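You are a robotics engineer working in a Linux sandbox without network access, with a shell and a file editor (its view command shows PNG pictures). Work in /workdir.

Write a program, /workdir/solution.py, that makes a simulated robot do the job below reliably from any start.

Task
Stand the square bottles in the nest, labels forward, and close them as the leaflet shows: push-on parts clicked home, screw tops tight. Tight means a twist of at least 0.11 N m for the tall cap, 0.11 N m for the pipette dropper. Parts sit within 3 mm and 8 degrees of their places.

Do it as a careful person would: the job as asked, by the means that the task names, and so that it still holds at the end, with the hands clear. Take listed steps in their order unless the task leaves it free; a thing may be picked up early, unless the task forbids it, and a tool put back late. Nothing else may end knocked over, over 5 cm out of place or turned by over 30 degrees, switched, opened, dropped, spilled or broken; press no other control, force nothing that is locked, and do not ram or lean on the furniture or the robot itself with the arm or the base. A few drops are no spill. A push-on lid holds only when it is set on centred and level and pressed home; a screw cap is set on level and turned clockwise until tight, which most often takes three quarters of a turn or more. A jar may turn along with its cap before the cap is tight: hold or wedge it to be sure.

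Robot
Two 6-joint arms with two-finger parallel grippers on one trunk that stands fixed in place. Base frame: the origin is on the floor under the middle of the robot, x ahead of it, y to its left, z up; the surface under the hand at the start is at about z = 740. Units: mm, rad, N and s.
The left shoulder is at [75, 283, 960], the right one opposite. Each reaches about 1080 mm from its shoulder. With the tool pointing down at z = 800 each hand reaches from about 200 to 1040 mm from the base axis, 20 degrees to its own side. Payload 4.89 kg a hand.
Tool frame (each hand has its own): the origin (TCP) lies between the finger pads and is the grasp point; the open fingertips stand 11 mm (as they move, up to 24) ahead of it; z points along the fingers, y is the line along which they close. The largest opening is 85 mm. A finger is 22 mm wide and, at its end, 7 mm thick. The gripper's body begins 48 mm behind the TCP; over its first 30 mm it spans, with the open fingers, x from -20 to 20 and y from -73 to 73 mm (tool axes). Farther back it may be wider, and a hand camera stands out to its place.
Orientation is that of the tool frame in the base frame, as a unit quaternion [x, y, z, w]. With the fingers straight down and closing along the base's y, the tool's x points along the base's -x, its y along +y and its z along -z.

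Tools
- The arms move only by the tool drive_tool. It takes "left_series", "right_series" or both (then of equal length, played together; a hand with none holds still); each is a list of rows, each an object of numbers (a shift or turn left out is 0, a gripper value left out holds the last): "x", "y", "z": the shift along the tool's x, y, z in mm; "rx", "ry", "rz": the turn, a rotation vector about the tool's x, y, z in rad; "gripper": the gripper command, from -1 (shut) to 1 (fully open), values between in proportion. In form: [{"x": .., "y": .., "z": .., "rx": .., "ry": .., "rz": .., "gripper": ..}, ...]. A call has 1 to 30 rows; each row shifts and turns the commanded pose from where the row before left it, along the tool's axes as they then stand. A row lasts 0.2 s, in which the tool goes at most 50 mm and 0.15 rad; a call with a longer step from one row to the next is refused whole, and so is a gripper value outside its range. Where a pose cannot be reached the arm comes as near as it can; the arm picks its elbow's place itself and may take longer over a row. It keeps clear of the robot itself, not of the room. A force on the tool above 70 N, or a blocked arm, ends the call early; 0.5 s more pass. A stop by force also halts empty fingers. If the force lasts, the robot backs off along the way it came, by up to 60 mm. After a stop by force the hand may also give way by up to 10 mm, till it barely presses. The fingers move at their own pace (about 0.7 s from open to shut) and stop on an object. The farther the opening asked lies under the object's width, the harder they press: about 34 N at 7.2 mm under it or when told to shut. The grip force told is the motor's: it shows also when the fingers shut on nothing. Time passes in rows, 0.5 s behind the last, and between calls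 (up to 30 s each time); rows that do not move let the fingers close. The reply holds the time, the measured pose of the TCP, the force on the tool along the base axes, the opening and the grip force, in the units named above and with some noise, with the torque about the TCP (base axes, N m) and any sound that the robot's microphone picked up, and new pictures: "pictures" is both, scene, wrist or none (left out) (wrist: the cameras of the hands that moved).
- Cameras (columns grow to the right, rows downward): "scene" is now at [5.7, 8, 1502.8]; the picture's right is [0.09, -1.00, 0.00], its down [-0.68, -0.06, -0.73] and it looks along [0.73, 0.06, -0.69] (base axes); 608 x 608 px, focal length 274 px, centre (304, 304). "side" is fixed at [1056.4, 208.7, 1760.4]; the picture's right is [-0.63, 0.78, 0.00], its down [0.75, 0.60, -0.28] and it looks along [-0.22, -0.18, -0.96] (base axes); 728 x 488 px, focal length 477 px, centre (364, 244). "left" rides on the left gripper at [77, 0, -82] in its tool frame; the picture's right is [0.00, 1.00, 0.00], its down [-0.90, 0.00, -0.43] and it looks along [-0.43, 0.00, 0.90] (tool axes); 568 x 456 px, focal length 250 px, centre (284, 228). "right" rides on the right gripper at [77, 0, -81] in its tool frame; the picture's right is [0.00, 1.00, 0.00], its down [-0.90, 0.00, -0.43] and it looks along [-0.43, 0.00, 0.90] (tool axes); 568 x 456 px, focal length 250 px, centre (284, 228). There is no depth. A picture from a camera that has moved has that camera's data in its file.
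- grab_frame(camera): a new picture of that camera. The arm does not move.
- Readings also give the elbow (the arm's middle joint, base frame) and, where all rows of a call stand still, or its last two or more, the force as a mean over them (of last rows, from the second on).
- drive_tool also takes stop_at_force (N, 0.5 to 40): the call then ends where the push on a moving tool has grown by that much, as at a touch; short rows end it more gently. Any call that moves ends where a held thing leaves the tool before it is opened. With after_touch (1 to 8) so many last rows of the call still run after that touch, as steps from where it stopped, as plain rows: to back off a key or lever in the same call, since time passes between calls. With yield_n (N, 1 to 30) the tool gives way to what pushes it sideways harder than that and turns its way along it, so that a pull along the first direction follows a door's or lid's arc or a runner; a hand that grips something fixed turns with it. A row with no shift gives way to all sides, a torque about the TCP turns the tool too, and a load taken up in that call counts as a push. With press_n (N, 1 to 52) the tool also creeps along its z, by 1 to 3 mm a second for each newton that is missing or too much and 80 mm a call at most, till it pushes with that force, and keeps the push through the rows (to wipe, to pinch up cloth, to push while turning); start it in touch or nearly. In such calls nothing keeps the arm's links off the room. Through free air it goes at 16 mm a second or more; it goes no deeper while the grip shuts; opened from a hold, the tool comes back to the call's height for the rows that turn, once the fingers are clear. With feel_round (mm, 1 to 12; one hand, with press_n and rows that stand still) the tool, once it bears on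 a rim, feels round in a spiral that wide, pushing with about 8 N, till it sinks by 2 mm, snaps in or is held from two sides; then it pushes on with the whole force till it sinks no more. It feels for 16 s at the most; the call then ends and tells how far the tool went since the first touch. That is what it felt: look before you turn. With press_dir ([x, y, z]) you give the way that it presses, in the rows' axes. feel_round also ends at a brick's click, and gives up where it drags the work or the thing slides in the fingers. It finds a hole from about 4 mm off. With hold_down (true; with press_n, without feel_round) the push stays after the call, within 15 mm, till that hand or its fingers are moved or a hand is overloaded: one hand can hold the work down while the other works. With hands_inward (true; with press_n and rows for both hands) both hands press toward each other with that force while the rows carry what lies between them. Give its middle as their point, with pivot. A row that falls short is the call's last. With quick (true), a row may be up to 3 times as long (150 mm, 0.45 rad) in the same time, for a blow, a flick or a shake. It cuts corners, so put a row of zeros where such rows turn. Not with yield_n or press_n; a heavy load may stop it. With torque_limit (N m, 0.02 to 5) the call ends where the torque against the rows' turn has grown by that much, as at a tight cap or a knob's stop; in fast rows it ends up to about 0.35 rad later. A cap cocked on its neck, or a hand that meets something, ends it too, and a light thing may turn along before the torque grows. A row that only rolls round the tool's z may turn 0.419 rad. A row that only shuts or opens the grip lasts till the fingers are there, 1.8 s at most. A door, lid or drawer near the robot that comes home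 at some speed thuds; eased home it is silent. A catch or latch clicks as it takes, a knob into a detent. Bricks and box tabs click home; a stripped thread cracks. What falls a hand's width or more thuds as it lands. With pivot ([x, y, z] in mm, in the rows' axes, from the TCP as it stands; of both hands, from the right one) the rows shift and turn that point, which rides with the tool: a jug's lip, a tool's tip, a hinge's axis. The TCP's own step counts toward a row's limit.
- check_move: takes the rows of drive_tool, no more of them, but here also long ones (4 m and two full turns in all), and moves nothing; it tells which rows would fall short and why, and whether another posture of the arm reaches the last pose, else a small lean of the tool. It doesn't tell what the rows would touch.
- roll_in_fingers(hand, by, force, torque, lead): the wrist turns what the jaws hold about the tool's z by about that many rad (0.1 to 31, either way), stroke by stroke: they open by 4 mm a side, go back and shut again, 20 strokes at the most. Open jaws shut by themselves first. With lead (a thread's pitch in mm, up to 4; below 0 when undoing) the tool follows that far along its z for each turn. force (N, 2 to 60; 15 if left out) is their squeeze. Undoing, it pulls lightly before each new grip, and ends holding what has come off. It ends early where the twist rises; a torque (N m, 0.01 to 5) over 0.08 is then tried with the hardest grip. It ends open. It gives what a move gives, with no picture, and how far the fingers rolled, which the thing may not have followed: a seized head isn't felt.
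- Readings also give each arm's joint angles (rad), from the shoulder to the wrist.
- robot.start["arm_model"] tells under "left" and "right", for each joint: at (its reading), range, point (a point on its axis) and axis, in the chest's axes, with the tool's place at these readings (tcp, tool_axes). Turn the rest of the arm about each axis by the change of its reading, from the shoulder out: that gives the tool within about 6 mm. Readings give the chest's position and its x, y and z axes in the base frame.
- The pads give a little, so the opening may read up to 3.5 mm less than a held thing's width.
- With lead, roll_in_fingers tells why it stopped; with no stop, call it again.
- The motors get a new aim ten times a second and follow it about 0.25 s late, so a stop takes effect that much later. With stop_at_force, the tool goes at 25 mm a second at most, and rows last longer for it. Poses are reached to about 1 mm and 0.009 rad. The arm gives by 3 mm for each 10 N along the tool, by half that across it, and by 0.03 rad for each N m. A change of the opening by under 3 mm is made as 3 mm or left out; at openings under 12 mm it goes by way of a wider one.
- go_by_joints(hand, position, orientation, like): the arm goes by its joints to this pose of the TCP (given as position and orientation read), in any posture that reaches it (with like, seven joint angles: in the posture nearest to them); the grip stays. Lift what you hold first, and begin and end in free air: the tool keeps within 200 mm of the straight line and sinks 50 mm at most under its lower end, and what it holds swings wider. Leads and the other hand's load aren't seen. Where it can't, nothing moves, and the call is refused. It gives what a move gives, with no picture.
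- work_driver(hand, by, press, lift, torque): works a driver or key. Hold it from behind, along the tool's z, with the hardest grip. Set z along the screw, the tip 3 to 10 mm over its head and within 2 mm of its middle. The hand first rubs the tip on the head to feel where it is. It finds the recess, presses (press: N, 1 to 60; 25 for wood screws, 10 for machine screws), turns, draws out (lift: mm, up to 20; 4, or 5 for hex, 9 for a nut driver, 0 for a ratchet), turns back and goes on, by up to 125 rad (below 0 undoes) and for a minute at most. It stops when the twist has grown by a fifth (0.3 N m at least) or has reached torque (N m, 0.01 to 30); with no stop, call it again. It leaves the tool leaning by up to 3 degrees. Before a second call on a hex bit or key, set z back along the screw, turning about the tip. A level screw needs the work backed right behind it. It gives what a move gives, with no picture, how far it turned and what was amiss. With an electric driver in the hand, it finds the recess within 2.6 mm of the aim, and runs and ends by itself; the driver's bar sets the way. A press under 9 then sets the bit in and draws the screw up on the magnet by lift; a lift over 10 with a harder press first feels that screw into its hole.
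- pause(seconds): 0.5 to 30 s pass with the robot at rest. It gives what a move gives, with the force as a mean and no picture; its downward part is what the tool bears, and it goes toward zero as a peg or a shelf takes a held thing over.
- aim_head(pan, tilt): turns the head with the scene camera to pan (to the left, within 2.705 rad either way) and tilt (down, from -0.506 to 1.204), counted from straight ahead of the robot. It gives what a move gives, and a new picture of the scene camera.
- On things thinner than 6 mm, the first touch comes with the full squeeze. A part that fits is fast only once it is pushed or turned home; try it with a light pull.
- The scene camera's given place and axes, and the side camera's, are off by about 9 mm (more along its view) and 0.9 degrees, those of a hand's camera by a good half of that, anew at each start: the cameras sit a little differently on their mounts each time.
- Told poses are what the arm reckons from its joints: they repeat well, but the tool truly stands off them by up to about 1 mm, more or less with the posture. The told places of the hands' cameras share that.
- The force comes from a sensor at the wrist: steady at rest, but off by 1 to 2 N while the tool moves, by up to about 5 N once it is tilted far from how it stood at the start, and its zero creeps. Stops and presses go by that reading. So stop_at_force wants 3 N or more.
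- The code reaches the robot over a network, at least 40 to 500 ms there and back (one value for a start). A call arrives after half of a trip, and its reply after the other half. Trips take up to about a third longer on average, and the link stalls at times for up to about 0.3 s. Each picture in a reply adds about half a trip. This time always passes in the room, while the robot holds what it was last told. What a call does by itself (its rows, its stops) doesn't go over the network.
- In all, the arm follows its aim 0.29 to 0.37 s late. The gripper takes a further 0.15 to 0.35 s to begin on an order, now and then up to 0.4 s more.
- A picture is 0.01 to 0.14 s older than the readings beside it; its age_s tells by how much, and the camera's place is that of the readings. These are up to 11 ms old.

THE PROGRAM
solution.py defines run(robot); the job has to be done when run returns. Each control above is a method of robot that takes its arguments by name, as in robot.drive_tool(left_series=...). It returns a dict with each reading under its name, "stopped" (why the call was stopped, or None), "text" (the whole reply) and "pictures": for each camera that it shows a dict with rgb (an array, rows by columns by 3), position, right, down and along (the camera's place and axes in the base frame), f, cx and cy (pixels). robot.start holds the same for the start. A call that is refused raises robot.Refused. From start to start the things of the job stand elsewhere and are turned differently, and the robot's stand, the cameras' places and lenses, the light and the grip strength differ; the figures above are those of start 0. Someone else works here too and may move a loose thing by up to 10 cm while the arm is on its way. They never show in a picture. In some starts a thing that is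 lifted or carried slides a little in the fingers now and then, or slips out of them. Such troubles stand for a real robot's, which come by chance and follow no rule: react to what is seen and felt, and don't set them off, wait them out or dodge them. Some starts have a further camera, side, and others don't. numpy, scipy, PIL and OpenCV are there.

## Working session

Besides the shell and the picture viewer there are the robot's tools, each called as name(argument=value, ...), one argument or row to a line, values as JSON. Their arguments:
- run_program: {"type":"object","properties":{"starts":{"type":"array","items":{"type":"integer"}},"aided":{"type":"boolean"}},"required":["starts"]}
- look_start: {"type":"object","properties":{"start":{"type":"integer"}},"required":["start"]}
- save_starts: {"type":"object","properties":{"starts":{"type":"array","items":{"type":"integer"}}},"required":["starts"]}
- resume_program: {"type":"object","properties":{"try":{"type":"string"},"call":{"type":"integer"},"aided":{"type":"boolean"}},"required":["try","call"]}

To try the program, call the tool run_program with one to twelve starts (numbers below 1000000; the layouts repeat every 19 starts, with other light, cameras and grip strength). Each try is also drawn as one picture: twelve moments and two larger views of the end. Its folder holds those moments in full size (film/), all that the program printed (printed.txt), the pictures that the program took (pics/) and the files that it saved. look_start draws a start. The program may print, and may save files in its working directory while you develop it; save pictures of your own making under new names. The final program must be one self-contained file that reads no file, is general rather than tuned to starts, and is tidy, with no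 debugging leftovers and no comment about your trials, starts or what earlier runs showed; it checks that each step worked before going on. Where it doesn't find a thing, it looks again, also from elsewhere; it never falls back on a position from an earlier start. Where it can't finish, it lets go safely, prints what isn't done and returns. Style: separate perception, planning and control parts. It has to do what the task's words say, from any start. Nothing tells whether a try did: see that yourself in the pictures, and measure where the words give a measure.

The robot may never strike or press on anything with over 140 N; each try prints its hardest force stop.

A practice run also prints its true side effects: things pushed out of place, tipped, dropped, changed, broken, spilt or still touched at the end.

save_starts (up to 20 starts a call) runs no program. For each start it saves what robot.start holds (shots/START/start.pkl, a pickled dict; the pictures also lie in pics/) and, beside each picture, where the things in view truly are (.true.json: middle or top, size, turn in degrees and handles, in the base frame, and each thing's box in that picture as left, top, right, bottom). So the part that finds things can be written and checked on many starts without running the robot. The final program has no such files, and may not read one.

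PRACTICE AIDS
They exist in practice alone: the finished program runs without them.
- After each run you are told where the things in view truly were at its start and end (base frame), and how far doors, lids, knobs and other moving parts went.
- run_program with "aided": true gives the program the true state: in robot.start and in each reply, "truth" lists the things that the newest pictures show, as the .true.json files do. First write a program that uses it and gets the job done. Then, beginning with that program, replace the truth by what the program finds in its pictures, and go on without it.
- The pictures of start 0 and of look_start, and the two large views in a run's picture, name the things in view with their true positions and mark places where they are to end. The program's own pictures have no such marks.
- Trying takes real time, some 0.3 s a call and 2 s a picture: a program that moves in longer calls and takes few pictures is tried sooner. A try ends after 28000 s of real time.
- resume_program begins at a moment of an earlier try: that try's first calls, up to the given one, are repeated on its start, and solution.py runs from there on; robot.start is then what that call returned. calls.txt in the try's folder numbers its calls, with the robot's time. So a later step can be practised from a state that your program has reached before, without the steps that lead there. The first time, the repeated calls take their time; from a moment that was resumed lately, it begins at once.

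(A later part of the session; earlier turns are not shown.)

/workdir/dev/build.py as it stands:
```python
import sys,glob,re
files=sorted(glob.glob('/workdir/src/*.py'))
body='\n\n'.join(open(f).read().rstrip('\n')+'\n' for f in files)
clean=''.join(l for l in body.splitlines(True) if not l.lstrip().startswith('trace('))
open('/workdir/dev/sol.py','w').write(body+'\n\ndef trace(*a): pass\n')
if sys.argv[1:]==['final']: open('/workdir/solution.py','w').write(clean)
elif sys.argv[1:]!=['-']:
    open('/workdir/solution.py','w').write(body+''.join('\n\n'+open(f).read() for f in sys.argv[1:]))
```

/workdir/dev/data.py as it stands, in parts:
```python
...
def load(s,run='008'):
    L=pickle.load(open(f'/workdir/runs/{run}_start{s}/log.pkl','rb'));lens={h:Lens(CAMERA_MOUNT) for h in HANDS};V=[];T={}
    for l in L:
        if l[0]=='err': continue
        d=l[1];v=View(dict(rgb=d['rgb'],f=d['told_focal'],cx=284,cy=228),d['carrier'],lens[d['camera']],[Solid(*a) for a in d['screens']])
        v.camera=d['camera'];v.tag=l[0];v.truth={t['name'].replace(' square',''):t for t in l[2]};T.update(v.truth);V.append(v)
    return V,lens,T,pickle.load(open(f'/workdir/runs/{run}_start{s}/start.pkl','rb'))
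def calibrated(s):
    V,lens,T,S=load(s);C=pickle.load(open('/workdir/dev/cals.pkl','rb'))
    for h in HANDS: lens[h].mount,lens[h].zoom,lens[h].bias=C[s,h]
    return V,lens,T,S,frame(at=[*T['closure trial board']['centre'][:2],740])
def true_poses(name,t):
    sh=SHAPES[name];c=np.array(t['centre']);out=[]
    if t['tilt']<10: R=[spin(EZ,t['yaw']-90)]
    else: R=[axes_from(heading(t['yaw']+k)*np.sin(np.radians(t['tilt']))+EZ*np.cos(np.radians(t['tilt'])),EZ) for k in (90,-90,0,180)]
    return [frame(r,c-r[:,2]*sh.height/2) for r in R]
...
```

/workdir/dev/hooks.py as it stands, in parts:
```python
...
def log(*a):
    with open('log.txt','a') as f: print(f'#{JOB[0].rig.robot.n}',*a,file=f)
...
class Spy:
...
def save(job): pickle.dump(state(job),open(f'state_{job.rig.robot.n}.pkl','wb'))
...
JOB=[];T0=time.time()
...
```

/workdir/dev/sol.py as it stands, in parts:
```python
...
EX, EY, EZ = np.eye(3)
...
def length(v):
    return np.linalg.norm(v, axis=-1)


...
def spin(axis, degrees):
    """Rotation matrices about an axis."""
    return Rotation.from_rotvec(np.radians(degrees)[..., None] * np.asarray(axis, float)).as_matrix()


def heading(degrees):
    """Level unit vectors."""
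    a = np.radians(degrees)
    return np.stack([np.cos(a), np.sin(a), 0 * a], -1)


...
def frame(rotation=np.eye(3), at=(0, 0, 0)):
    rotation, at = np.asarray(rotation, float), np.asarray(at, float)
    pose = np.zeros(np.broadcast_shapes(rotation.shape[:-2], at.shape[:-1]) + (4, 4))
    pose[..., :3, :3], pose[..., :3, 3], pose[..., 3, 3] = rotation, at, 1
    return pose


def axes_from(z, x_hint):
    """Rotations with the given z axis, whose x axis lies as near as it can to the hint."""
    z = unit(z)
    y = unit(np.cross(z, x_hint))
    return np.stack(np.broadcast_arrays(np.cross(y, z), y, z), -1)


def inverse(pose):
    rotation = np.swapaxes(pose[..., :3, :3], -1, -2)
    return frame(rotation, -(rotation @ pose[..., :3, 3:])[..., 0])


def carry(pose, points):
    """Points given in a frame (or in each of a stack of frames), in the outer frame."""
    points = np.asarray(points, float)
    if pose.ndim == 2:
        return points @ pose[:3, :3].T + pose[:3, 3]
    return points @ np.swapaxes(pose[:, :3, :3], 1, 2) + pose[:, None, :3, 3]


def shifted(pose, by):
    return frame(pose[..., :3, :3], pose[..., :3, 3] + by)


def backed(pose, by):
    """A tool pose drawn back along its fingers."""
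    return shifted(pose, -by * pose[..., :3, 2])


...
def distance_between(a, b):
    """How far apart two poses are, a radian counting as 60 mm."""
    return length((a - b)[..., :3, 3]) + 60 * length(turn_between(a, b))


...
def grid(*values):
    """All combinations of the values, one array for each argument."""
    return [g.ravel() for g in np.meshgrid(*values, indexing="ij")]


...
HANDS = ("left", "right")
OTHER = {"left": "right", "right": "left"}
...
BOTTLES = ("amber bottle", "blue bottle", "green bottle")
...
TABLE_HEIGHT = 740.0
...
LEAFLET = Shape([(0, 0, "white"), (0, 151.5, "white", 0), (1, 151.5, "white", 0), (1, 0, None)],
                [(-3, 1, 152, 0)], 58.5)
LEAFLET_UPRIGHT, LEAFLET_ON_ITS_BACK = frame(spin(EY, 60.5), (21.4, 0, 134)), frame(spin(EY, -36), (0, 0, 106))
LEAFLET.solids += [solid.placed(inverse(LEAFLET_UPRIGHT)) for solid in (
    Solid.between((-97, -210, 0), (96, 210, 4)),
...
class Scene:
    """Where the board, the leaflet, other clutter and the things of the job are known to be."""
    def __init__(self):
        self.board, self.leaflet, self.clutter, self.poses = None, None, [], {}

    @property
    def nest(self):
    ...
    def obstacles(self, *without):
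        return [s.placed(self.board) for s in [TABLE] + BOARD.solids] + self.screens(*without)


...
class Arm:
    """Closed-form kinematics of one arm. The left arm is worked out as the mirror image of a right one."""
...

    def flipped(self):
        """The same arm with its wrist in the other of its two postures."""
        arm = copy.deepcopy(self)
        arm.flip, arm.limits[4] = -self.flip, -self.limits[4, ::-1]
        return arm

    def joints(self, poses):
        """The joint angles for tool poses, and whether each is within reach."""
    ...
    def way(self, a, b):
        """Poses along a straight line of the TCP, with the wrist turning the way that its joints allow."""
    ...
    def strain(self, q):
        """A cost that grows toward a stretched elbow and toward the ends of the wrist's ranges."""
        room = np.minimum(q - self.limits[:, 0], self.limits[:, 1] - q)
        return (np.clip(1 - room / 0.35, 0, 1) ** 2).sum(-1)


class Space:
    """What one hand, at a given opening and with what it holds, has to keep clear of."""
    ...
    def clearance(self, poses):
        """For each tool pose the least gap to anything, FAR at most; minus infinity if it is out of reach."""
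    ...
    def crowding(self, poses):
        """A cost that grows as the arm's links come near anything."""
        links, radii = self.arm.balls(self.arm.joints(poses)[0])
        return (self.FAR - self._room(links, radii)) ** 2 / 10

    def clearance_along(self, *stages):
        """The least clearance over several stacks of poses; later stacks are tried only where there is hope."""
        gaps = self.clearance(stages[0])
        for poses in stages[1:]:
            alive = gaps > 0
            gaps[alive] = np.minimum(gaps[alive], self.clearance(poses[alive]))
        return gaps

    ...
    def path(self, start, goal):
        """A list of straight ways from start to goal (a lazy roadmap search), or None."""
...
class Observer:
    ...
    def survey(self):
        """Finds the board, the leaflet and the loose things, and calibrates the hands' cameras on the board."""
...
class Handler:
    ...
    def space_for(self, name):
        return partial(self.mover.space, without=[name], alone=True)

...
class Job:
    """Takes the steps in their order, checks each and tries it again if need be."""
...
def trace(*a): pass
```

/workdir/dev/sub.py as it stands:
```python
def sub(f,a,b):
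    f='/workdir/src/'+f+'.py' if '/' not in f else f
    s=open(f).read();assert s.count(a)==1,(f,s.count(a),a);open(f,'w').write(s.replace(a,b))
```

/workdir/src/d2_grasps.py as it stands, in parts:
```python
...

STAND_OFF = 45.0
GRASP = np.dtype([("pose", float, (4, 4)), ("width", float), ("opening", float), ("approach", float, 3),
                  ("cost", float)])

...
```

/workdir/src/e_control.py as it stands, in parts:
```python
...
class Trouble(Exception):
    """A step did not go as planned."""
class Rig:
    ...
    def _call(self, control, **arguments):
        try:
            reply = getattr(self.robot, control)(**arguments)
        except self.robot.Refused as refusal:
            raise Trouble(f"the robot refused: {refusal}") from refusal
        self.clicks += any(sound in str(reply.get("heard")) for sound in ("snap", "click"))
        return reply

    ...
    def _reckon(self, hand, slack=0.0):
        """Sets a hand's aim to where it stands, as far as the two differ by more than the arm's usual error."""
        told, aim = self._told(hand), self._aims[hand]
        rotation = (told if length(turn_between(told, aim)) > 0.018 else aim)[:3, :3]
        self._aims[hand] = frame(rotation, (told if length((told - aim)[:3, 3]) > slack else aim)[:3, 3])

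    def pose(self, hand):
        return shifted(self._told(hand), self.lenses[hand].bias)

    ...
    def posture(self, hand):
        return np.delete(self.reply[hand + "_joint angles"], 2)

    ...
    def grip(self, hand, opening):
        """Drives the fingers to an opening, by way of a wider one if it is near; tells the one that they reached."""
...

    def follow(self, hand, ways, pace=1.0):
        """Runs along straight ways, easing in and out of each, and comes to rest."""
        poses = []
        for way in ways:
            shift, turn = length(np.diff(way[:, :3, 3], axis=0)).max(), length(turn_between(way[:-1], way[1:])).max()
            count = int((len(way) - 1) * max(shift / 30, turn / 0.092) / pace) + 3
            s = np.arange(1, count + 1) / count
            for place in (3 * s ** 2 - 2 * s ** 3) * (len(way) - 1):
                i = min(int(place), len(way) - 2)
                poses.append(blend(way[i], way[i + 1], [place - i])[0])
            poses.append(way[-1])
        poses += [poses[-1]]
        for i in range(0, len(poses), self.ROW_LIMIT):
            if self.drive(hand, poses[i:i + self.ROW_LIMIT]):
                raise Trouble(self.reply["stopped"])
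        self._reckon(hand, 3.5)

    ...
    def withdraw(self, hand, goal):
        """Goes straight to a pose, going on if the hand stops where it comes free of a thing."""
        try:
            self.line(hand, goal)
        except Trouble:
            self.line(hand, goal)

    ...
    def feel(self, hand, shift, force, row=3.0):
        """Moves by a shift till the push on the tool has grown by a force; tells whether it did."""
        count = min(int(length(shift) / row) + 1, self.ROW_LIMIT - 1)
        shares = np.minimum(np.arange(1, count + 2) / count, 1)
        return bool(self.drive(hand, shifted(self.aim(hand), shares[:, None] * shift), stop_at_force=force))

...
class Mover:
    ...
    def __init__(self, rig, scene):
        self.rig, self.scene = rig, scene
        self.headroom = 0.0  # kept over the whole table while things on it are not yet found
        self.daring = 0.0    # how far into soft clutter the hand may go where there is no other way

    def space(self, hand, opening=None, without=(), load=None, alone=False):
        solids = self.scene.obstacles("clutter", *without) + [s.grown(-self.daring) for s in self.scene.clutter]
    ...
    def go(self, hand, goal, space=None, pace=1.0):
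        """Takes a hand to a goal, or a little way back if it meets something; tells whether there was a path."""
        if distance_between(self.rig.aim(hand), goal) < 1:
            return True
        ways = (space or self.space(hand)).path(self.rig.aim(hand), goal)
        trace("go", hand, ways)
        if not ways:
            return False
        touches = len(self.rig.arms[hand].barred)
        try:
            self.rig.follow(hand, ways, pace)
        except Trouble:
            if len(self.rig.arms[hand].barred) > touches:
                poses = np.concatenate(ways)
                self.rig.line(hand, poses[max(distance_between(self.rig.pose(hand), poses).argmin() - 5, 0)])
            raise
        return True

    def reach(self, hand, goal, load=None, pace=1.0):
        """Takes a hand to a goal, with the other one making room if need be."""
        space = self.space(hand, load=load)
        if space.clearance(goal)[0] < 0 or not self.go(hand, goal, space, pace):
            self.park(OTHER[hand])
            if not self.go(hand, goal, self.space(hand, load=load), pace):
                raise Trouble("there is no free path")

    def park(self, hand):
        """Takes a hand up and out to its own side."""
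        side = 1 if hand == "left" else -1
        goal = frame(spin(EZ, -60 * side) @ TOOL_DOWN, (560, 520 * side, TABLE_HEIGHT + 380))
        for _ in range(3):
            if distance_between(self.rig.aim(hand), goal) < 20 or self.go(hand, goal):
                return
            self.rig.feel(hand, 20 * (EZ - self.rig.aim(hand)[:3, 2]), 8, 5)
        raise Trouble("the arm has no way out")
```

```bash
cd /workdir
cat > src/f3_leaflet.py <<'EOF'
class LeafletLifter:
    """Holds a leaflet that lies over the work aside, and puts it back as it lay."""

    def __init__(self, mover):
        self.mover, self.rig, self.scene = mover, mover.rig, mover.scene
        self.home, self.lift = self.scene.leaflet, None

    def take(self):
        rig, mover, scene = self.rig, self.mover, self.scene
        for hand in HANDS:
            mover.park(hand)
        lift = self.lift = plan_lift(self.home, mover.space)
        if lift is None:
            raise Trouble("the leaflet is out of the fingers' reach")
        hand, tool = lift.hand, lift.ways[0][0]
        trace("lift", lift.flip, hand, inverse(self.home) @ tool)
        mover.set_wrist(hand, lift.flip)
        rig.grip(hand, LEAFLET_OPENING)
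        mover.reach(hand, backed(tool, 70))
        if rig.feel(hand, 70 * tool[:3, 2], 6):
            raise Trouble("the fingers met the leaflet's edge")
        rig.grip(hand, 0)
        trace("pinched", hand, rig.reply[hand + "_torque"])
        scene.leaflet, scene.leaflet_home = None, self.home
        rig.follow(hand, lift.ways[:1], 0.15)
        trace("lifted", hand, rig.reply[hand + "_torque"])
        rig.follow(hand, lift.ways[1:], 0.4)
        trace("aside", hand, rig.reply[hand + "_torque"])
        scene.leaflet, mover.busy = rig.aim(hand) @ inverse(tool) @ self.home, hand

    def put_back(self):
        rig, mover, scene, lift = self.rig, self.mover, self.scene, self.lift
        if lift is None:
            return
        hand, tool = lift.hand, lift.ways[0][0]
        if mover.busy:
            mover.busy = None
            rig.follow(hand, [way[::-1] for way in lift.ways[:0:-1]], 0.4)
            rig.feel(hand, (tool - rig.aim(hand))[:3, 3], 20)
            trace("back", hand, (rig.pose(hand) - tool)[:3, 3], rig.reply[hand + "_torque"])
        scene.leaflet, scene.leaflet_home = self.home, None
        rig.grip(hand, LEAFLET_OPENING + 10)
        rig.withdraw(hand, backed(rig.aim(hand), 70))
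        mover.set_wrist(hand, 1)
        mover.park(hand)
EOF
cat >> src/d2_grasps.py <<'EOF'


@dataclass
class Lift:
    """A way to hold the leaflet aside: the hand, its wrist's posture and its ways from the grip on."""
    hand: str
    flip: int
    ways: list


def leaflet_balls(grasp):
    """Balls, in the tool frame, on the rims of the leaflet's plates; those far from the fingers allow for sag."""
    corners = np.array([(1, 1, 0), (1, -1, 0), (-1, -1, 0), (-1, 1, 0)])
    rim = np.linspace(corners, np.roll(corners, 1, 0), 14, endpoint=False).reshape(-1, 3)
    points = np.vstack([carry(inverse(grasp) @ plate.pose, rim * plate.half) for plate in LEAFLET.solids[:2]])
    return points, 8 + 0.05 * length(points)


def plan_lift(leaflet, space_for):
    """How to pinch a leaflet that lies on its back by its near edge, in line with its weight, and take it aside."""
    edge = -np.sign(leaflet[0, 1]) * EY
    along, swing, roll = grid(range(20, 101, 20), range(-30, 31, 5), (0, 180))
    grasps = backed(frame(spin(EZ, swing) @ axes_from(-edge, EX) @ spin(EZ, roll), np.outer(along, EX) + 190 * edge - EZ), 8)
    tools, options = leaflet @ grasps, []
    for hand, flip in itertools.product(HANDS, (1, -1)):
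        space = space_for(hand, LEAFLET_OPENING)
        space.arm = space.arm.with_wrist(flip)
        costs = (np.abs(swing) + np.abs(along - 60) / 2 + 20 * space.arm.strain(space.arm.joints(tools)[0])
                 + space.crowding(tools) + 10 * (1 - flip) + 100 * (hand == "left"))
        options += [(costs[i], hand, flip, i) for i in np.flatnonzero(space.clearance_along(tools, backed(tools, 70)) > 2)]
    for _, hand, flip, i in sorted(options)[:40]:
        space = space_for(hand, 4, ["leaflet"], leaflet_balls(grasps[i]))
        space.arm = space.arm.with_wrist(flip)
        up = space.arm.way(tools[i], shifted(tools[i], 90 * EZ))
        aside = shifted(tools[i], (0, -620, 170) if hand == "right" else (0, 350, 290))
        ways = space.arm.joints(up)[1].all() and space.clearance(aside)[0] > 5 and space.path(up[-1], aside)
        if ways:
            return Lift(hand, flip, [up] + ways)
    return None
EOF
cat > /tmp/p.py <<'EOF'
import sys;sys.path.insert(0,'/workdir/dev')
from sub import sub
sub('d1_paths','''    def flipped(self):
        """The same arm with its wrist in the other of its two postures."""
        arm = copy.deepcopy(self)
        arm.flip, arm.limits[4] = -self.flip, -self.limits[4, ::-1]''','''    def with_wrist(self, flip):
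        """The same arm with its wrist in the given one of its two postures."""
        arm = copy.deepcopy(self)
        arm.flip, arm.limits[4] = flip, np.sort(flip * np.abs(self.limits[4]))''')
sub('d2_grasps','STAND_OFF = 45.0\n','STAND_OFF = 45.0\nLEAFLET_OPENING = 28.0\n')
sub('c4_search','''        self.board, self.leaflet, self.clutter, self.poses = None, None, [], {}
''','''        self.board, self.leaflet, self.clutter, self.poses = None, None, [], {}
        self.leaflet_home = None  # where the leaflet is to go back to, while it is held aside
''')
sub('e_control','''    def follow(self, hand, ways, pace=1.0):''','''    def turn_wrist_over(self, hand, goal):
        """Goes by the joints to a pose, with the wrist in its other posture."""
        arm, aim = self.arms[hand].with_wrist(-self.arms[hand].flip), shifted(goal, -self.lenses[hand].bias)
        self.reply = self._call("go_by_joints", hand=hand, position=aim[:3, 3].tolist(),
                                orientation=Rotation.from_matrix(aim[:3, :3]).as_quat().tolist(),
                                like=np.insert(arm.joints(aim)[0], 2, 0).tolist())
        self.arms[hand], self._aims[hand] = arm.with_wrist(np.sign(self.posture(hand)[4])), aim
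        self._reckon(hand, 3.5)
        if self.arms[hand].flip != arm.flip:
            raise Trouble("the wrist did not turn over")

    def follow(self, hand, ways, pace=1.0):''')
sub('e_control','''where there is no other way
''','''where there is no other way
        self.busy = None     # a hand that has to stay where it is
''')
sub('e_control','''        if distance_between(self.rig.aim(hand), goal) < 1:
            return True
''','''        if hand == self.busy:
            return False
        if distance_between(self.rig.aim(hand), goal) < 1:
            return True
''')
sub('e_control','''            if distance_between(self.rig.aim(hand), goal) < 20 or self.go(hand, goal):''','''            if hand == self.busy or distance_between(self.rig.aim(hand), goal) < 20 or self.go(hand, goal):''')
open('/workdir/src/e_control.py','a').write('''
    def set_wrist(self, hand, flip):
        """Brings a wrist into one of its two postures, high over the table, where the two lie close together."""
        arm, side = self.rig.arms[hand], 1 if hand == "left" else -1
        if arm.flip != flip:
            fingers = heading(-side * (90 + 22 * np.array([arm.flip, flip])))
            before, after = backed(frame(axes_from(fingers, EZ), (540, 330 * side, TABLE_HEIGHT + 400)), -arm.tool)
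            self.reach(hand, before)
            self.rig.turn_wrist_over(hand, after)
''')
EOF
python3 /tmp/p.py; python3 dev/build.py -; export OMP_NUM_THREADS=1; cat > dev/t10.py <<'EOF'
from rv import *
from data import calibrated,true_poses
for s in (7,15):
  for dx,dy in ((0,0),(0,-50),(0,50),(0,100),(50,0)):
    V,lens,Tr,S,B=calibrated(s);d=np.array([dx,dy,0]);sc=Scene();sc.board=shifted(B,d);sc.leaflet=shifted(pickle.load(open(f'dev/leaf{s}.pkl','rb')),d);sc.poses={n:shifted(true_poses(n,Tr[n])[0],d) for n in BOTTLES}
    arms={h:Arm(h,S) for h in HANDS};t=time.time();L=plan_lift(sc.leaflet,lambda h,o,w=(),load=None:Space(arms[h],sc.obstacles(*w),o,load))
    print(s,d,L and (L.hand,L.flip,(inverse(sc.leaflet)@L.ways[0][0])[:2,2:].ravel(),[w[-1][:3,3].round() for w in L.ways],arms[L.hand].with_wrist(L.flip).joints(L.ways[0][0])[0]),'%.0fs'%(time.time()-t))
for h,side in (('left',1),('right',-1)):
    f=heading(-side*(90+22*np.array([1,-1])));a,b=backed(frame(axes_from(f,EZ),(540,330*side,1140)),-242);print(h,arms[h].joints(a),arms[h].with_wrist(-1).joints(b),Space(arms[h],[],30).clearance(a),Space(arms[h].with_wrist(-1),[],30).clearance(b))
EOF
python3 dev/t10.py | sed 's/array//g; s/  */ /g'
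```

```text
7 [0 0 0] ('right', -1, ([ 0.17, 58.61, -0.98, 197.88]), [([625., 325., 973.]), ([ 625., -295., 1053.])], ([ 1. , 1.32, 0.52, 0.43, -2.58, -1.19])) 0s
7 [ 0 -50 0] ('right', -1, ([ 0.09, 59.3 , -1. , 197.97]), [([625., 276., 974.]), ([ 625., -344., 1054.])], ([ 0.98, 1.22, 0.69, 0.44, -2.64, -1.13])) 0s
7 [ 0 50 0] ('right', -1, ([ 0.34, 57.26, -0.94, 197.52]), [([626., 374., 973.]), ([ 626., -246., 1053.])], ([ 1. , 1.37, 0.48, 0.54, -2.42, -1.27])) 0s
7 [ 0 100 0] ('right', -1, ([ 0.5 , 56. , -0.87, 196.93]), [([626., 423., 972.]), ([ 626., -197., 1052.])], ([ 1. , 1.47, 0.33, 0.55, -2.25, -1.32])) 0s
7 [50 0 0] ('right', -1, ([ 0.26, 57.93, -0.97, 197.73]), [([676., 325., 973.]), ([ 676., -295., 1053.])], ([ 0.93, 1.34, 0.5 , 0.48, -2.44, -1.22])) 0s
15 [0 0 0] ('right', -1, ([ -0., 60., -1., 198.]), [([595., 236., 965.]), ([ 595., -384., 1045.])], ([ 0.94, 0.99, 1.17, 0.59, -2.4 , -0.94])) 0s
15 [ 0 -50 0] ('right', -1, ([ -0., 60., -1., 198.]), [([595., 186., 965.]), ([ 595., -434., 1045.])], ([ 0.89, 0.9 , 1.36, 0.69, -2.36, -0.94])) 0s
15 [ 0 50 0] ('right', -1, ([ -0., 60., -1., 198.]), [([595., 286., 965.]), ([ 595., -334., 1045.])], ([ 0.98, 1.1 , 0.94, 0.47, -2.44, -0.94])) 0s
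15 [ 0 100 0] ('right', -1, ([ -0., 60., -1., 198.]), [([595., 336., 965.]), ([ 595., -284., 1045.])], ([ 1.02, 1.25, 0.64, 0.32, -2.48, -0.94])) 0s
15 [50 0 0] ('right', -1, ([ -0., 60., -1., 198.]), [([645., 236., 965.]), ([ 645., -384., 1045.])], ([ 0.88, 1.04, 1.06, 0.53, -2.35, -0.94])) 0s
left (([-0.09, 0.24, 1.68, 0.35, 0.48, -0. ]), np.True_) (([-0.09, 0.24, 1.68, 0.35, -0.29, 0. ]), np.True_) [30.] [30.]
right (([-0.09, 0.24, 1.68, 0.35, 0.48, -0. ]), np.True_) (([-0.09, 0.24, 1.68, 0.35, -0.29, 0. ]), np.True_) [30.] [30.]
```

```bash
cd /workdir; python3 - <<'EOF'
import sys;sys.path.insert(0,'/workdir/dev')
from sub import sub
s=open('src/d2_grasps.py').read();s=s[:s.index('@dataclass\nclass Lift:')]
s+='''def leaflet_balls(grasp):
    """Balls, in the tool frame, on the rims of the leaflet's plates; those far from the fingers allow for sag."""
    corners = np.array([(1, 1, 0), (1, -1, 0), (-1, -1, 0), (-1, 1, 0)])
    rim = np.linspace(corners, np.roll(corners, 1, 0), 14, endpoint=False).reshape(-1, 3)
    points = np.vstack([carry(inverse(grasp) @ plate.pose, rim * plate.half) for plate in LEAFLET.solids[:2]])
    return points, 8 + 0.05 * length(points)


def plan_lift(leaflet, hand, space_for):
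    """Ways for a hand with its wrist turned over, from a pinch on the leaflet's near edge up and to its own side."""
    edge = -np.sign(leaflet[0, 1]) * EY
    along, swing, roll = grid(LEAFLET_BALANCE + np.arange(-40, 41, 20), range(-30, 31, 5), (0, 180))
    rotations = spin(EZ, swing) @ axes_from(-edge, EX) @ spin(EZ, roll)
    grasps = backed(frame(rotations, np.outer(along, EX) + 190 * edge - EZ), 8)
    tools, space = leaflet @ grasps, space_for(hand, LEAFLET_OPENING)
    arm = space.arm = space.arm.with_wrist(-1)
    costs = np.abs(swing) + np.abs(along - LEAFLET_BALANCE) / 2 + 20 * arm.strain(arm.joints(tools)[0])
    order = np.argsort(costs + space.crowding(tools))
    for i in order[space.clearance_along(tools[order], backed(tools[order], 70)) > 2][:30]:
        space = space_for(hand, 4, ["leaflet"], leaflet_balls(grasps[i]))
        space.arm, up = arm, arm.way(tools[i], shifted(tools[i], 90 * EZ))
        aside = shifted(tools[i], (0, 620 if hand == "left" else -620, 170))
        ways = arm.joints(up)[1].all() and space.clearance(aside)[0] > 5 and space.path(up[-1], aside)
        if ways:
            return [up] + ways
    return None
'''
open('src/d2_grasps.py','w').write(s)
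sub('b_models','LEAFLET.solids +=','LEAFLET_BALANCE = 60.0  # the x over which its weight lies when it is on its back\nLEAFLET.solids +=')
sub('e_control','(540, 330 * side','(540, 286 * side')
EOF
cat > src/f3_leaflet.py <<'EOF'
class LeafletLifter:
    """Holds a leaflet that lies over the work aside, and puts it back as it lay."""

    def __init__(self, mover):
        self.mover, self.rig, self.scene = mover, mover.rig, mover.scene
        self.home, self.ways = self.scene.leaflet, None
        self.hand = "right" if self.home[1, 3] > 0 else "left"

    def take(self):
        rig, mover, scene, hand = self.rig, self.mover, self.scene, self.hand
        mover.park(OTHER[hand])
        self.ways = plan_lift(self.home, hand, mover.space)
        if self.ways is None:
            raise Trouble("the leaflet is out of the fingers' reach")
        tool = self.ways[0][0]
        trace("lift", (inverse(self.home) @ tool)[:3].ravel())
        rig.grip(hand, LEAFLET_OPENING)
        mover.set_wrist(hand, -1)
        mover.reach(hand, backed(tool, 70))
        if rig.feel(hand, 70 * tool[:3, 2], 6):
            raise Trouble("the fingers met the leaflet's edge")
        trace("around", hand, rig.reply[hand + "_torque"])
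        rig.grip(hand, 0)
        trace("pinched", hand, rig.reply[hand + "_torque"])
        scene.leaflet, scene.leaflet_home = None, self.home
        rig.follow(hand, self.ways[:1], 0.15)
        trace("lifted", hand, rig.reply[hand + "_torque"])
        rig.follow(hand, self.ways[1:], 0.4)
        trace("aside", hand, rig.reply[hand + "_torque"])
        scene.leaflet, mover.busy = rig.aim(hand) @ inverse(tool) @ self.home, hand

    def put_back(self):
        rig, mover, scene, hand = self.rig, self.mover, self.scene, self.hand
        tool = self.ways[0][0]
        if mover.busy:
            mover.busy = None
            rig.follow(hand, [way[::-1] for way in self.ways[:0:-1]], 0.4)
            rig.feel(hand, (tool - rig.aim(hand))[:3, 3], 20)
            trace("back", hand, (rig.pose(hand) - tool)[:3, 3], rig.reply[hand + "_torque"])
        scene.leaflet, scene.leaflet_home = self.home, None
        rig.grip(hand, LEAFLET_OPENING + 10)
        rig.withdraw(hand, backed(rig.aim(hand), 70))
        mover.set_wrist(hand, 1)
        mover.park(hand)
EOF
cat > dev/x10.py <<'EOF'
_trace=trace
def peek():
    r=JOB[0].rig.robot;r.aim_head(pan=0.0,tilt=0.75);t=r.T['closure trial leaflet'];log('  leaflet',t['centre'],t['yaw'],t['tilt'],'tool',JOB[0].rig.pose('right')[:3,3])
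def trace(tag,*a):
    _trace(tag,*a)
    if tag in ('around','pinched','lifted','aside','back'): peek()
def run(robot):
    job=Job(Spy(robot));JOB.append(job);job.observer.survey();save(job);L=LeafletLifter(job.mover);L.take()
    for i in range(3):
        job.rig.robot.pause(seconds=30);job.rig.robot.pause(seconds=30);peek()
    L.put_back();peek()
EOF
python3 dev/build.py dev/hooks.py dev/x10.py; python3 -c "import solution"
```

```text
(no output)
```

run_program(
  starts=[7,15],
  aided=true,
)

```text
start 7: the program ran to its end; ended at 425 s after 76 calls; force stops 0; side effects: none; picture: runs/022_start7/film.png
truly, at the start (base frame, mm): amber square bottle middle [718.0, -176.0, 791.0], turned 5.0 degrees; blue square bottle middle [797.0, -194.0, 791.0], turned -97.0 degrees; green square bottle middle [595.0, -219.0, 791.0], turned -8.0 degrees; drip insert middle [848.0, 42.0, 751.0], turned 25.0 degrees; tall cap middle [679.0, 271.0, 764.0], turned -69.0 degrees; pour spout middle [829.0, 93.0, 752.0], turned -113.0 degrees; dust cap middle [520.0, 246.0, 748.0], turned -87.0 degrees; stapler arm middle [690.0, 558.0, 941.0], turned to -0.0 degrees (shut 0.0, open 9.0); stapler middle [690.0, 560.0, 916.0], turned -100.0 degrees; closure trial leaflet middle [812.0, 241.0, 835.0], turned 170.0 degrees; tape dispenser middle [900.0, 550.0, 936.0], turned -90.0 degrees; marker pen middle [450.0, 560.0, 909.0], turned -170.0 degrees; bottle nest middle [690.0, -10.0, 766.0], turned 90.0 degrees; closure trial board middle [670.0, -10.0, 770.0], turned 90.0 degrees; cheesecloth middle [620.0, -509.0, 768.0], its own corners [[636.0, -491.0, 749.0], [677.0, -401.0, 744.0], [644.0, -574.0, 770.0], [580.0, -658.0, 741.0]], 21%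 lying open; PACKED stamp middle [530.0, 780.0, 935.0], turned -90.0 degrees
truly, at the end (base frame, mm): amber square bottle middle [718.0, -176.0, 791.0], turned 5.0 degrees; blue square bottle middle [797.0, -194.0, 791.0], turned -97.0 degrees; green square bottle middle [595.0, -219.0, 791.0], turned -8.0 degrees; drip insert middle [848.0, 42.0, 751.0], turned 25.0 degrees; tall cap middle [679.0, 271.0, 764.0], turned -69.0 degrees; pour spout middle [829.0, 93.0, 752.0], turned -113.0 degrees; dust cap middle [520.0, 246.0, 748.0], turned -87.0 degrees; stapler arm middle [690.0, 558.0, 941.0], turned to -0.0 degrees (shut 0.0, open 9.0); marker pen middle [450.0, 560.0, 909.0], turned -170.0 degrees; stapler middle [690.0, 560.0, 916.0], turned -100.0 degrees; PACKED stamp middle [530.0, 780.0, 935.0], turned -90.0 degrees; ink pad middle [410.0, 750.0, 907.0], turned -90.0 degrees; cheesecloth middle [620.0, -509.0, 768.0], its own corners [[636.0, -491.0, 749.0], [677.0, -401.0, 744.0], [644.0, -574.0, 770.0], [580.0, -658.0, 741.0]], 21% lying open; tape dispenser middle [900.0, 550.0, 936.0], turned -90.0 degrees; closure trial leaflet middle [804.0, 228.0, 836.0], turned 166.0 degrees
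truly, parts that move: stapler arm turns from 0 (shut) to 9 (open) degrees: -0 at the start, -0 to -0 on the way, -0 at the end

start 15: the program ran to its end; ended at 406 s after 78 calls; force stops 0; side effects: none; picture: runs/022_start15/film.png
truly, at the start (base frame, mm): amber square bottle middle [661.0, -451.0, 760.0], turned -114.0 degrees; blue square bottle middle [791.0, -373.0, 791.0], turned -130.0 degrees; green square bottle middle [606.0, -313.0, 791.0], turned -71.0 degrees; tall cap middle [610.0, 210.0, 764.0], turned 60.0 degrees; pour spout middle [897.0, -224.0, 753.0], turned -31.0 degrees; closure trial leaflet middle [797.0, 211.0, 820.0], turned -174.0 degrees; bottle nest middle [690.0, -60.0, 766.0], turned 90.0 degrees; closure trial board middle [670.0, -60.0, 770.0], turned 90.0 degrees; marker pen middle [450.0, 510.0, 909.0], turned -170.0 degrees; stapler middle [690.0, 510.0, 916.0], turned -100.0 degrees; stapler arm middle [690.0, 508.0, 941.0], turned to -0.0 degrees (shut 0.0, open 9.0); cheesecloth middle [619.0, -559.0, 767.0], its own corners [[636.0, -541.0, 749.0], [675.0, -457.0, 741.0], [643.0, -624.0, 770.0], [580.0, -708.0, 741.0]], 21% lying open
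truly, at the end (base frame, mm): amber square bottle middle [661.0, -451.0, 760.0], turned -114.0 degrees; blue square bottle middle [791.0, -373.0, 791.0], turned -130.0 degrees; green square bottle middle [606.0, -313.0, 791.0], turned -71.0 degrees; tall cap middle [610.0, 210.0, 764.0], turned 60.0 degrees; pour spout middle [897.0, -224.0, 753.0], turned -31.0 degrees; stapler arm middle [690.0, 508.0, 941.0], turned to -0.0 degrees (shut 0.0, open 9.0); marker pen middle [450.0, 510.0, 909.0], turned -170.0 degrees; stapler middle [690.0, 510.0, 916.0], turned -100.0 degrees; PACKED stamp middle [530.0, 730.0, 935.0], turned -90.0 degrees; ink pad middle [410.0, 700.0, 907.0], turned -90.0 degrees; cheesecloth middle [619.0, -559.0, 767.0], its own corners [[636.0, -541.0, 749.0], [675.0, -457.0, 741.0], [643.0, -624.0, 770.0], [580.0, -708.0, 741.0]], 21% lying open; tape dispenser middle [900.0, 500.0, 936.0], turned -90.0 degrees; packing slip middle [830.0, 770.0, 900.0], turned -90.0 degrees
truly, parts that move: stapler arm turns from 0 (shut) to 9 (open) degrees: -0 at the start, -0 to -0 on the way, -0 at the end
```

```bash
cd /workdir && wc -l src/* && ls
```

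```text
   153 src/a_geometry.py
   231 src/b_models.py
   122 src/c1_camera.py
   189 src/c3_fitting.py
   265 src/c4_search.py
   223 src/d1_paths.py
   239 src/d2_grasps.py
   235 src/e_control.py
   231 src/f1_observer.py
   217 src/f2_handler.py
    44 src/f3_leaflet.py
   117 src/g_job.py
  2266 total
dev
pics
runs
shots
solution.py
src
src_bak1
src_bak2
src_bak3
start0
```

```bash
cd /workdir && cat dev/lg.sh; bash dev/lg.sh 022_start7 1 100; echo ------; bash dev/lg.sh 022_start15 1 100
```

```text
#!/bin/bash
# lg.sh run from to
awk -v a=$2 -v b=$3 '{n=substr($1,2)+0; if(n>=a&&n<=b) print}' /workdir/runs/$1/log.txt | sed 's/  */ /g; s/\[ /[/g; s/ \]/]/g; s/stopped in row [0-9]* ([a-z]* hand): //' | cut -c1-${4:-170}
#4 board [667.7 5.1 740.] 0.3257278502221201
#42 survey [670. -10.4 739.7] [-0.2 -0.2 -0.6] leaflet [811.3 239.5 854.3] 0.8581322259299381
#42 leads amber bottle [718. -177. 791.] 0.64 [718.0, -176.0, 791.0]
#42 leads blue bottle [797. -195. 791.] 0.63 [797.0, -194.0, 791.0]
#42 leads green bottle [595. -220. 791.] 0.56 [595.0, -219.0, 791.0]
#42 leads dust cap [520. 246. 748.] 0.57 [520.0, 246.0, 748.0]
#42 leads pipette dropper [814. 131. 762.] 0.13 [681. 144. 762.] 0.06 [802. 20. 754.] 0.03 
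#42 leads pour spout [829. 93. 752.] 0.30 [653. 138. 760.] 0.10 [757. 117. 760.] 0.09 [829.0, 93.0, 752.0]
#42 leads tall cap [864. 107. 754.] 0.13 [599. -426. 754.] 0.13 [942. 87. 754.] 0.12 [679.0, 271.0, 764.0]
#42 leads drip insert [848. 42. 751.] 0.52 [848.0, 42.0, 751.0]
#42 lift [1. 0. 0.2 58.6 0.2 -0. -1. 197.9 0. 1. 0. -1.]
#48 around [-0.05, -0.02, -0.18]: F [2.8 0.5 0.2] w 28.0 | 
#49 leaflet [812.0, 241.0, 835.0] 170.0 91 tool [624.8 324. 882.5]
#50 pinched [-0.01, 0.02, -0.37]: F [2.4 -0.7 5.] w 2.8 | 
#51 leaflet [812.0, 242.0, 835.0] 170.0 90 tool [624.8 323.9 885.]
#52 lifted [0.04, 0.38, -0.24]: F [2.9 1. -3.4] w 2.8 | 
#53 leaflet [811.0, 242.0, 920.0] 170.0 90 tool [624.9 323.7 971.9]
#55 aside [0.1, 0.37, -0.35]: F [3.2 1.7 -3.5] w 3.2 | 
#56 leaflet [803.0, -391.0, 993.0] 166.0 90 tool [624.8 -295.3 1052.5]
#59 leaflet [802.0, -391.0, 992.0] 166.0 90 tool [624.8 -295.3 1052.5]
#62 leaflet [802.0, -391.0, 992.0] 166.0 90 tool [624.8 -295.3 1052.5]
#65 leaflet [802.0, -392.0, 992.0] 166.0 90 tool [624.8 -295.3 1052.5]
#68 back [-1.2 2. 3.4] [-0.25, -0.6, -0.17]: F [1.6 0.3 6.6] w 3.2 | 
#69 leaflet [803.0, 229.0, 836.0] 165.0 90 tool [624.3 326.7 886.1]
#76 leaflet [804.0, 228.0, 836.0] 166.0 90 tool [560.7 -520. 1119.7]
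------
#4 board [669.7 -62.5 740.] 0.4730836397058823
#42 survey [669.9 -60.2 739.8] [0.4 0.2 0.2] leaflet [796.6 205.9 841.6] 0.7684026765320261
#42 leads amber bottle [662. -453. 759.] 0.44 [661.0, -451.0, 760.0]
#42 leads blue bottle [791. -374. 791.] 0.54 [791.0, -373.0, 791.0]
#42 leads green bottle [606. -314. 791.] 0.60 [606.0, -313.0, 791.0]
#42 leads dust cap 
#42 leads pipette dropper [806. 89. 752.] 0.05 [616. -475. 787.] 0.04 [800. -90. 753.] 0.03 
#42 leads pour spout [897. -225. 752.] 0.24 [814. 90. 750.] 0.11 [622. -474. 752.] 0.09 [897.0, -224.0, 753.0]
#42 leads tall cap [594. -470. 756.] 0.17 [610.0, 210.0, 764.0]
#42 leads drip insert [618. -471. 750.] 0.16 [662. -506. 750.] 0.14 
#42 lift [-1. -0. -0. 60. -0. 0. -1. 198. 0. -1. 0. -1.]
#49 around [-0.01, -0.15, 0.05]: F [2.3 0.1 -1.1] w 28.3 | 
#50 leaflet [797.0, 211.0, 820.0] -174.0 97 tool [593.5 233.6 876.7]
#51 pinched [0.01, -0.24, 0.13]: F [2.9 -0.6 -0.6] w 2.9 | 
#52 leaflet [797.0, 211.0, 820.0] -174.0 97 tool [593.5 233.5 876.7]
#53 lifted [-0.05, 0.19, 0.23]: F [3.1 -1.1 -5.2] w 2.9 | 
#54 leaflet [796.0, 212.0, 908.0] -173.0 97 tool [593.4 233.2 965.5]
#56 aside [-0.07, 0.47, 0.0]: F [2.5 0.4 -3.4] w 2.9 | 
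#57 leaflet [797.0, -408.0, 988.0] -173.0 97 tool [594.1 -386.3 1046.]
#60 leaflet [797.0, -408.0, 988.0] -174.0 97 tool [594.1 -386.3 1046.]
#63 leaflet [797.0, -409.0, 988.0] -174.0 97 tool [594.1 -386.3 1046.]
#66 leaflet [796.0, -409.0, 987.0] -174.0 97 tool [594.1 -386.3 1046.]
#69 back [-0.5 0.4 -0.1] [-0.05, 0.03, 0.0]: F [3. 2.7 1.8] w 2.9 | 
#70 leaflet [797.0, 211.0, 820.0] -174.0 97 tool [594. 233.8 876.4]
#78 leaflet [797.0, 211.0, 820.0] -174.0 97 tool [559.9 -520.2 1119.7]
```

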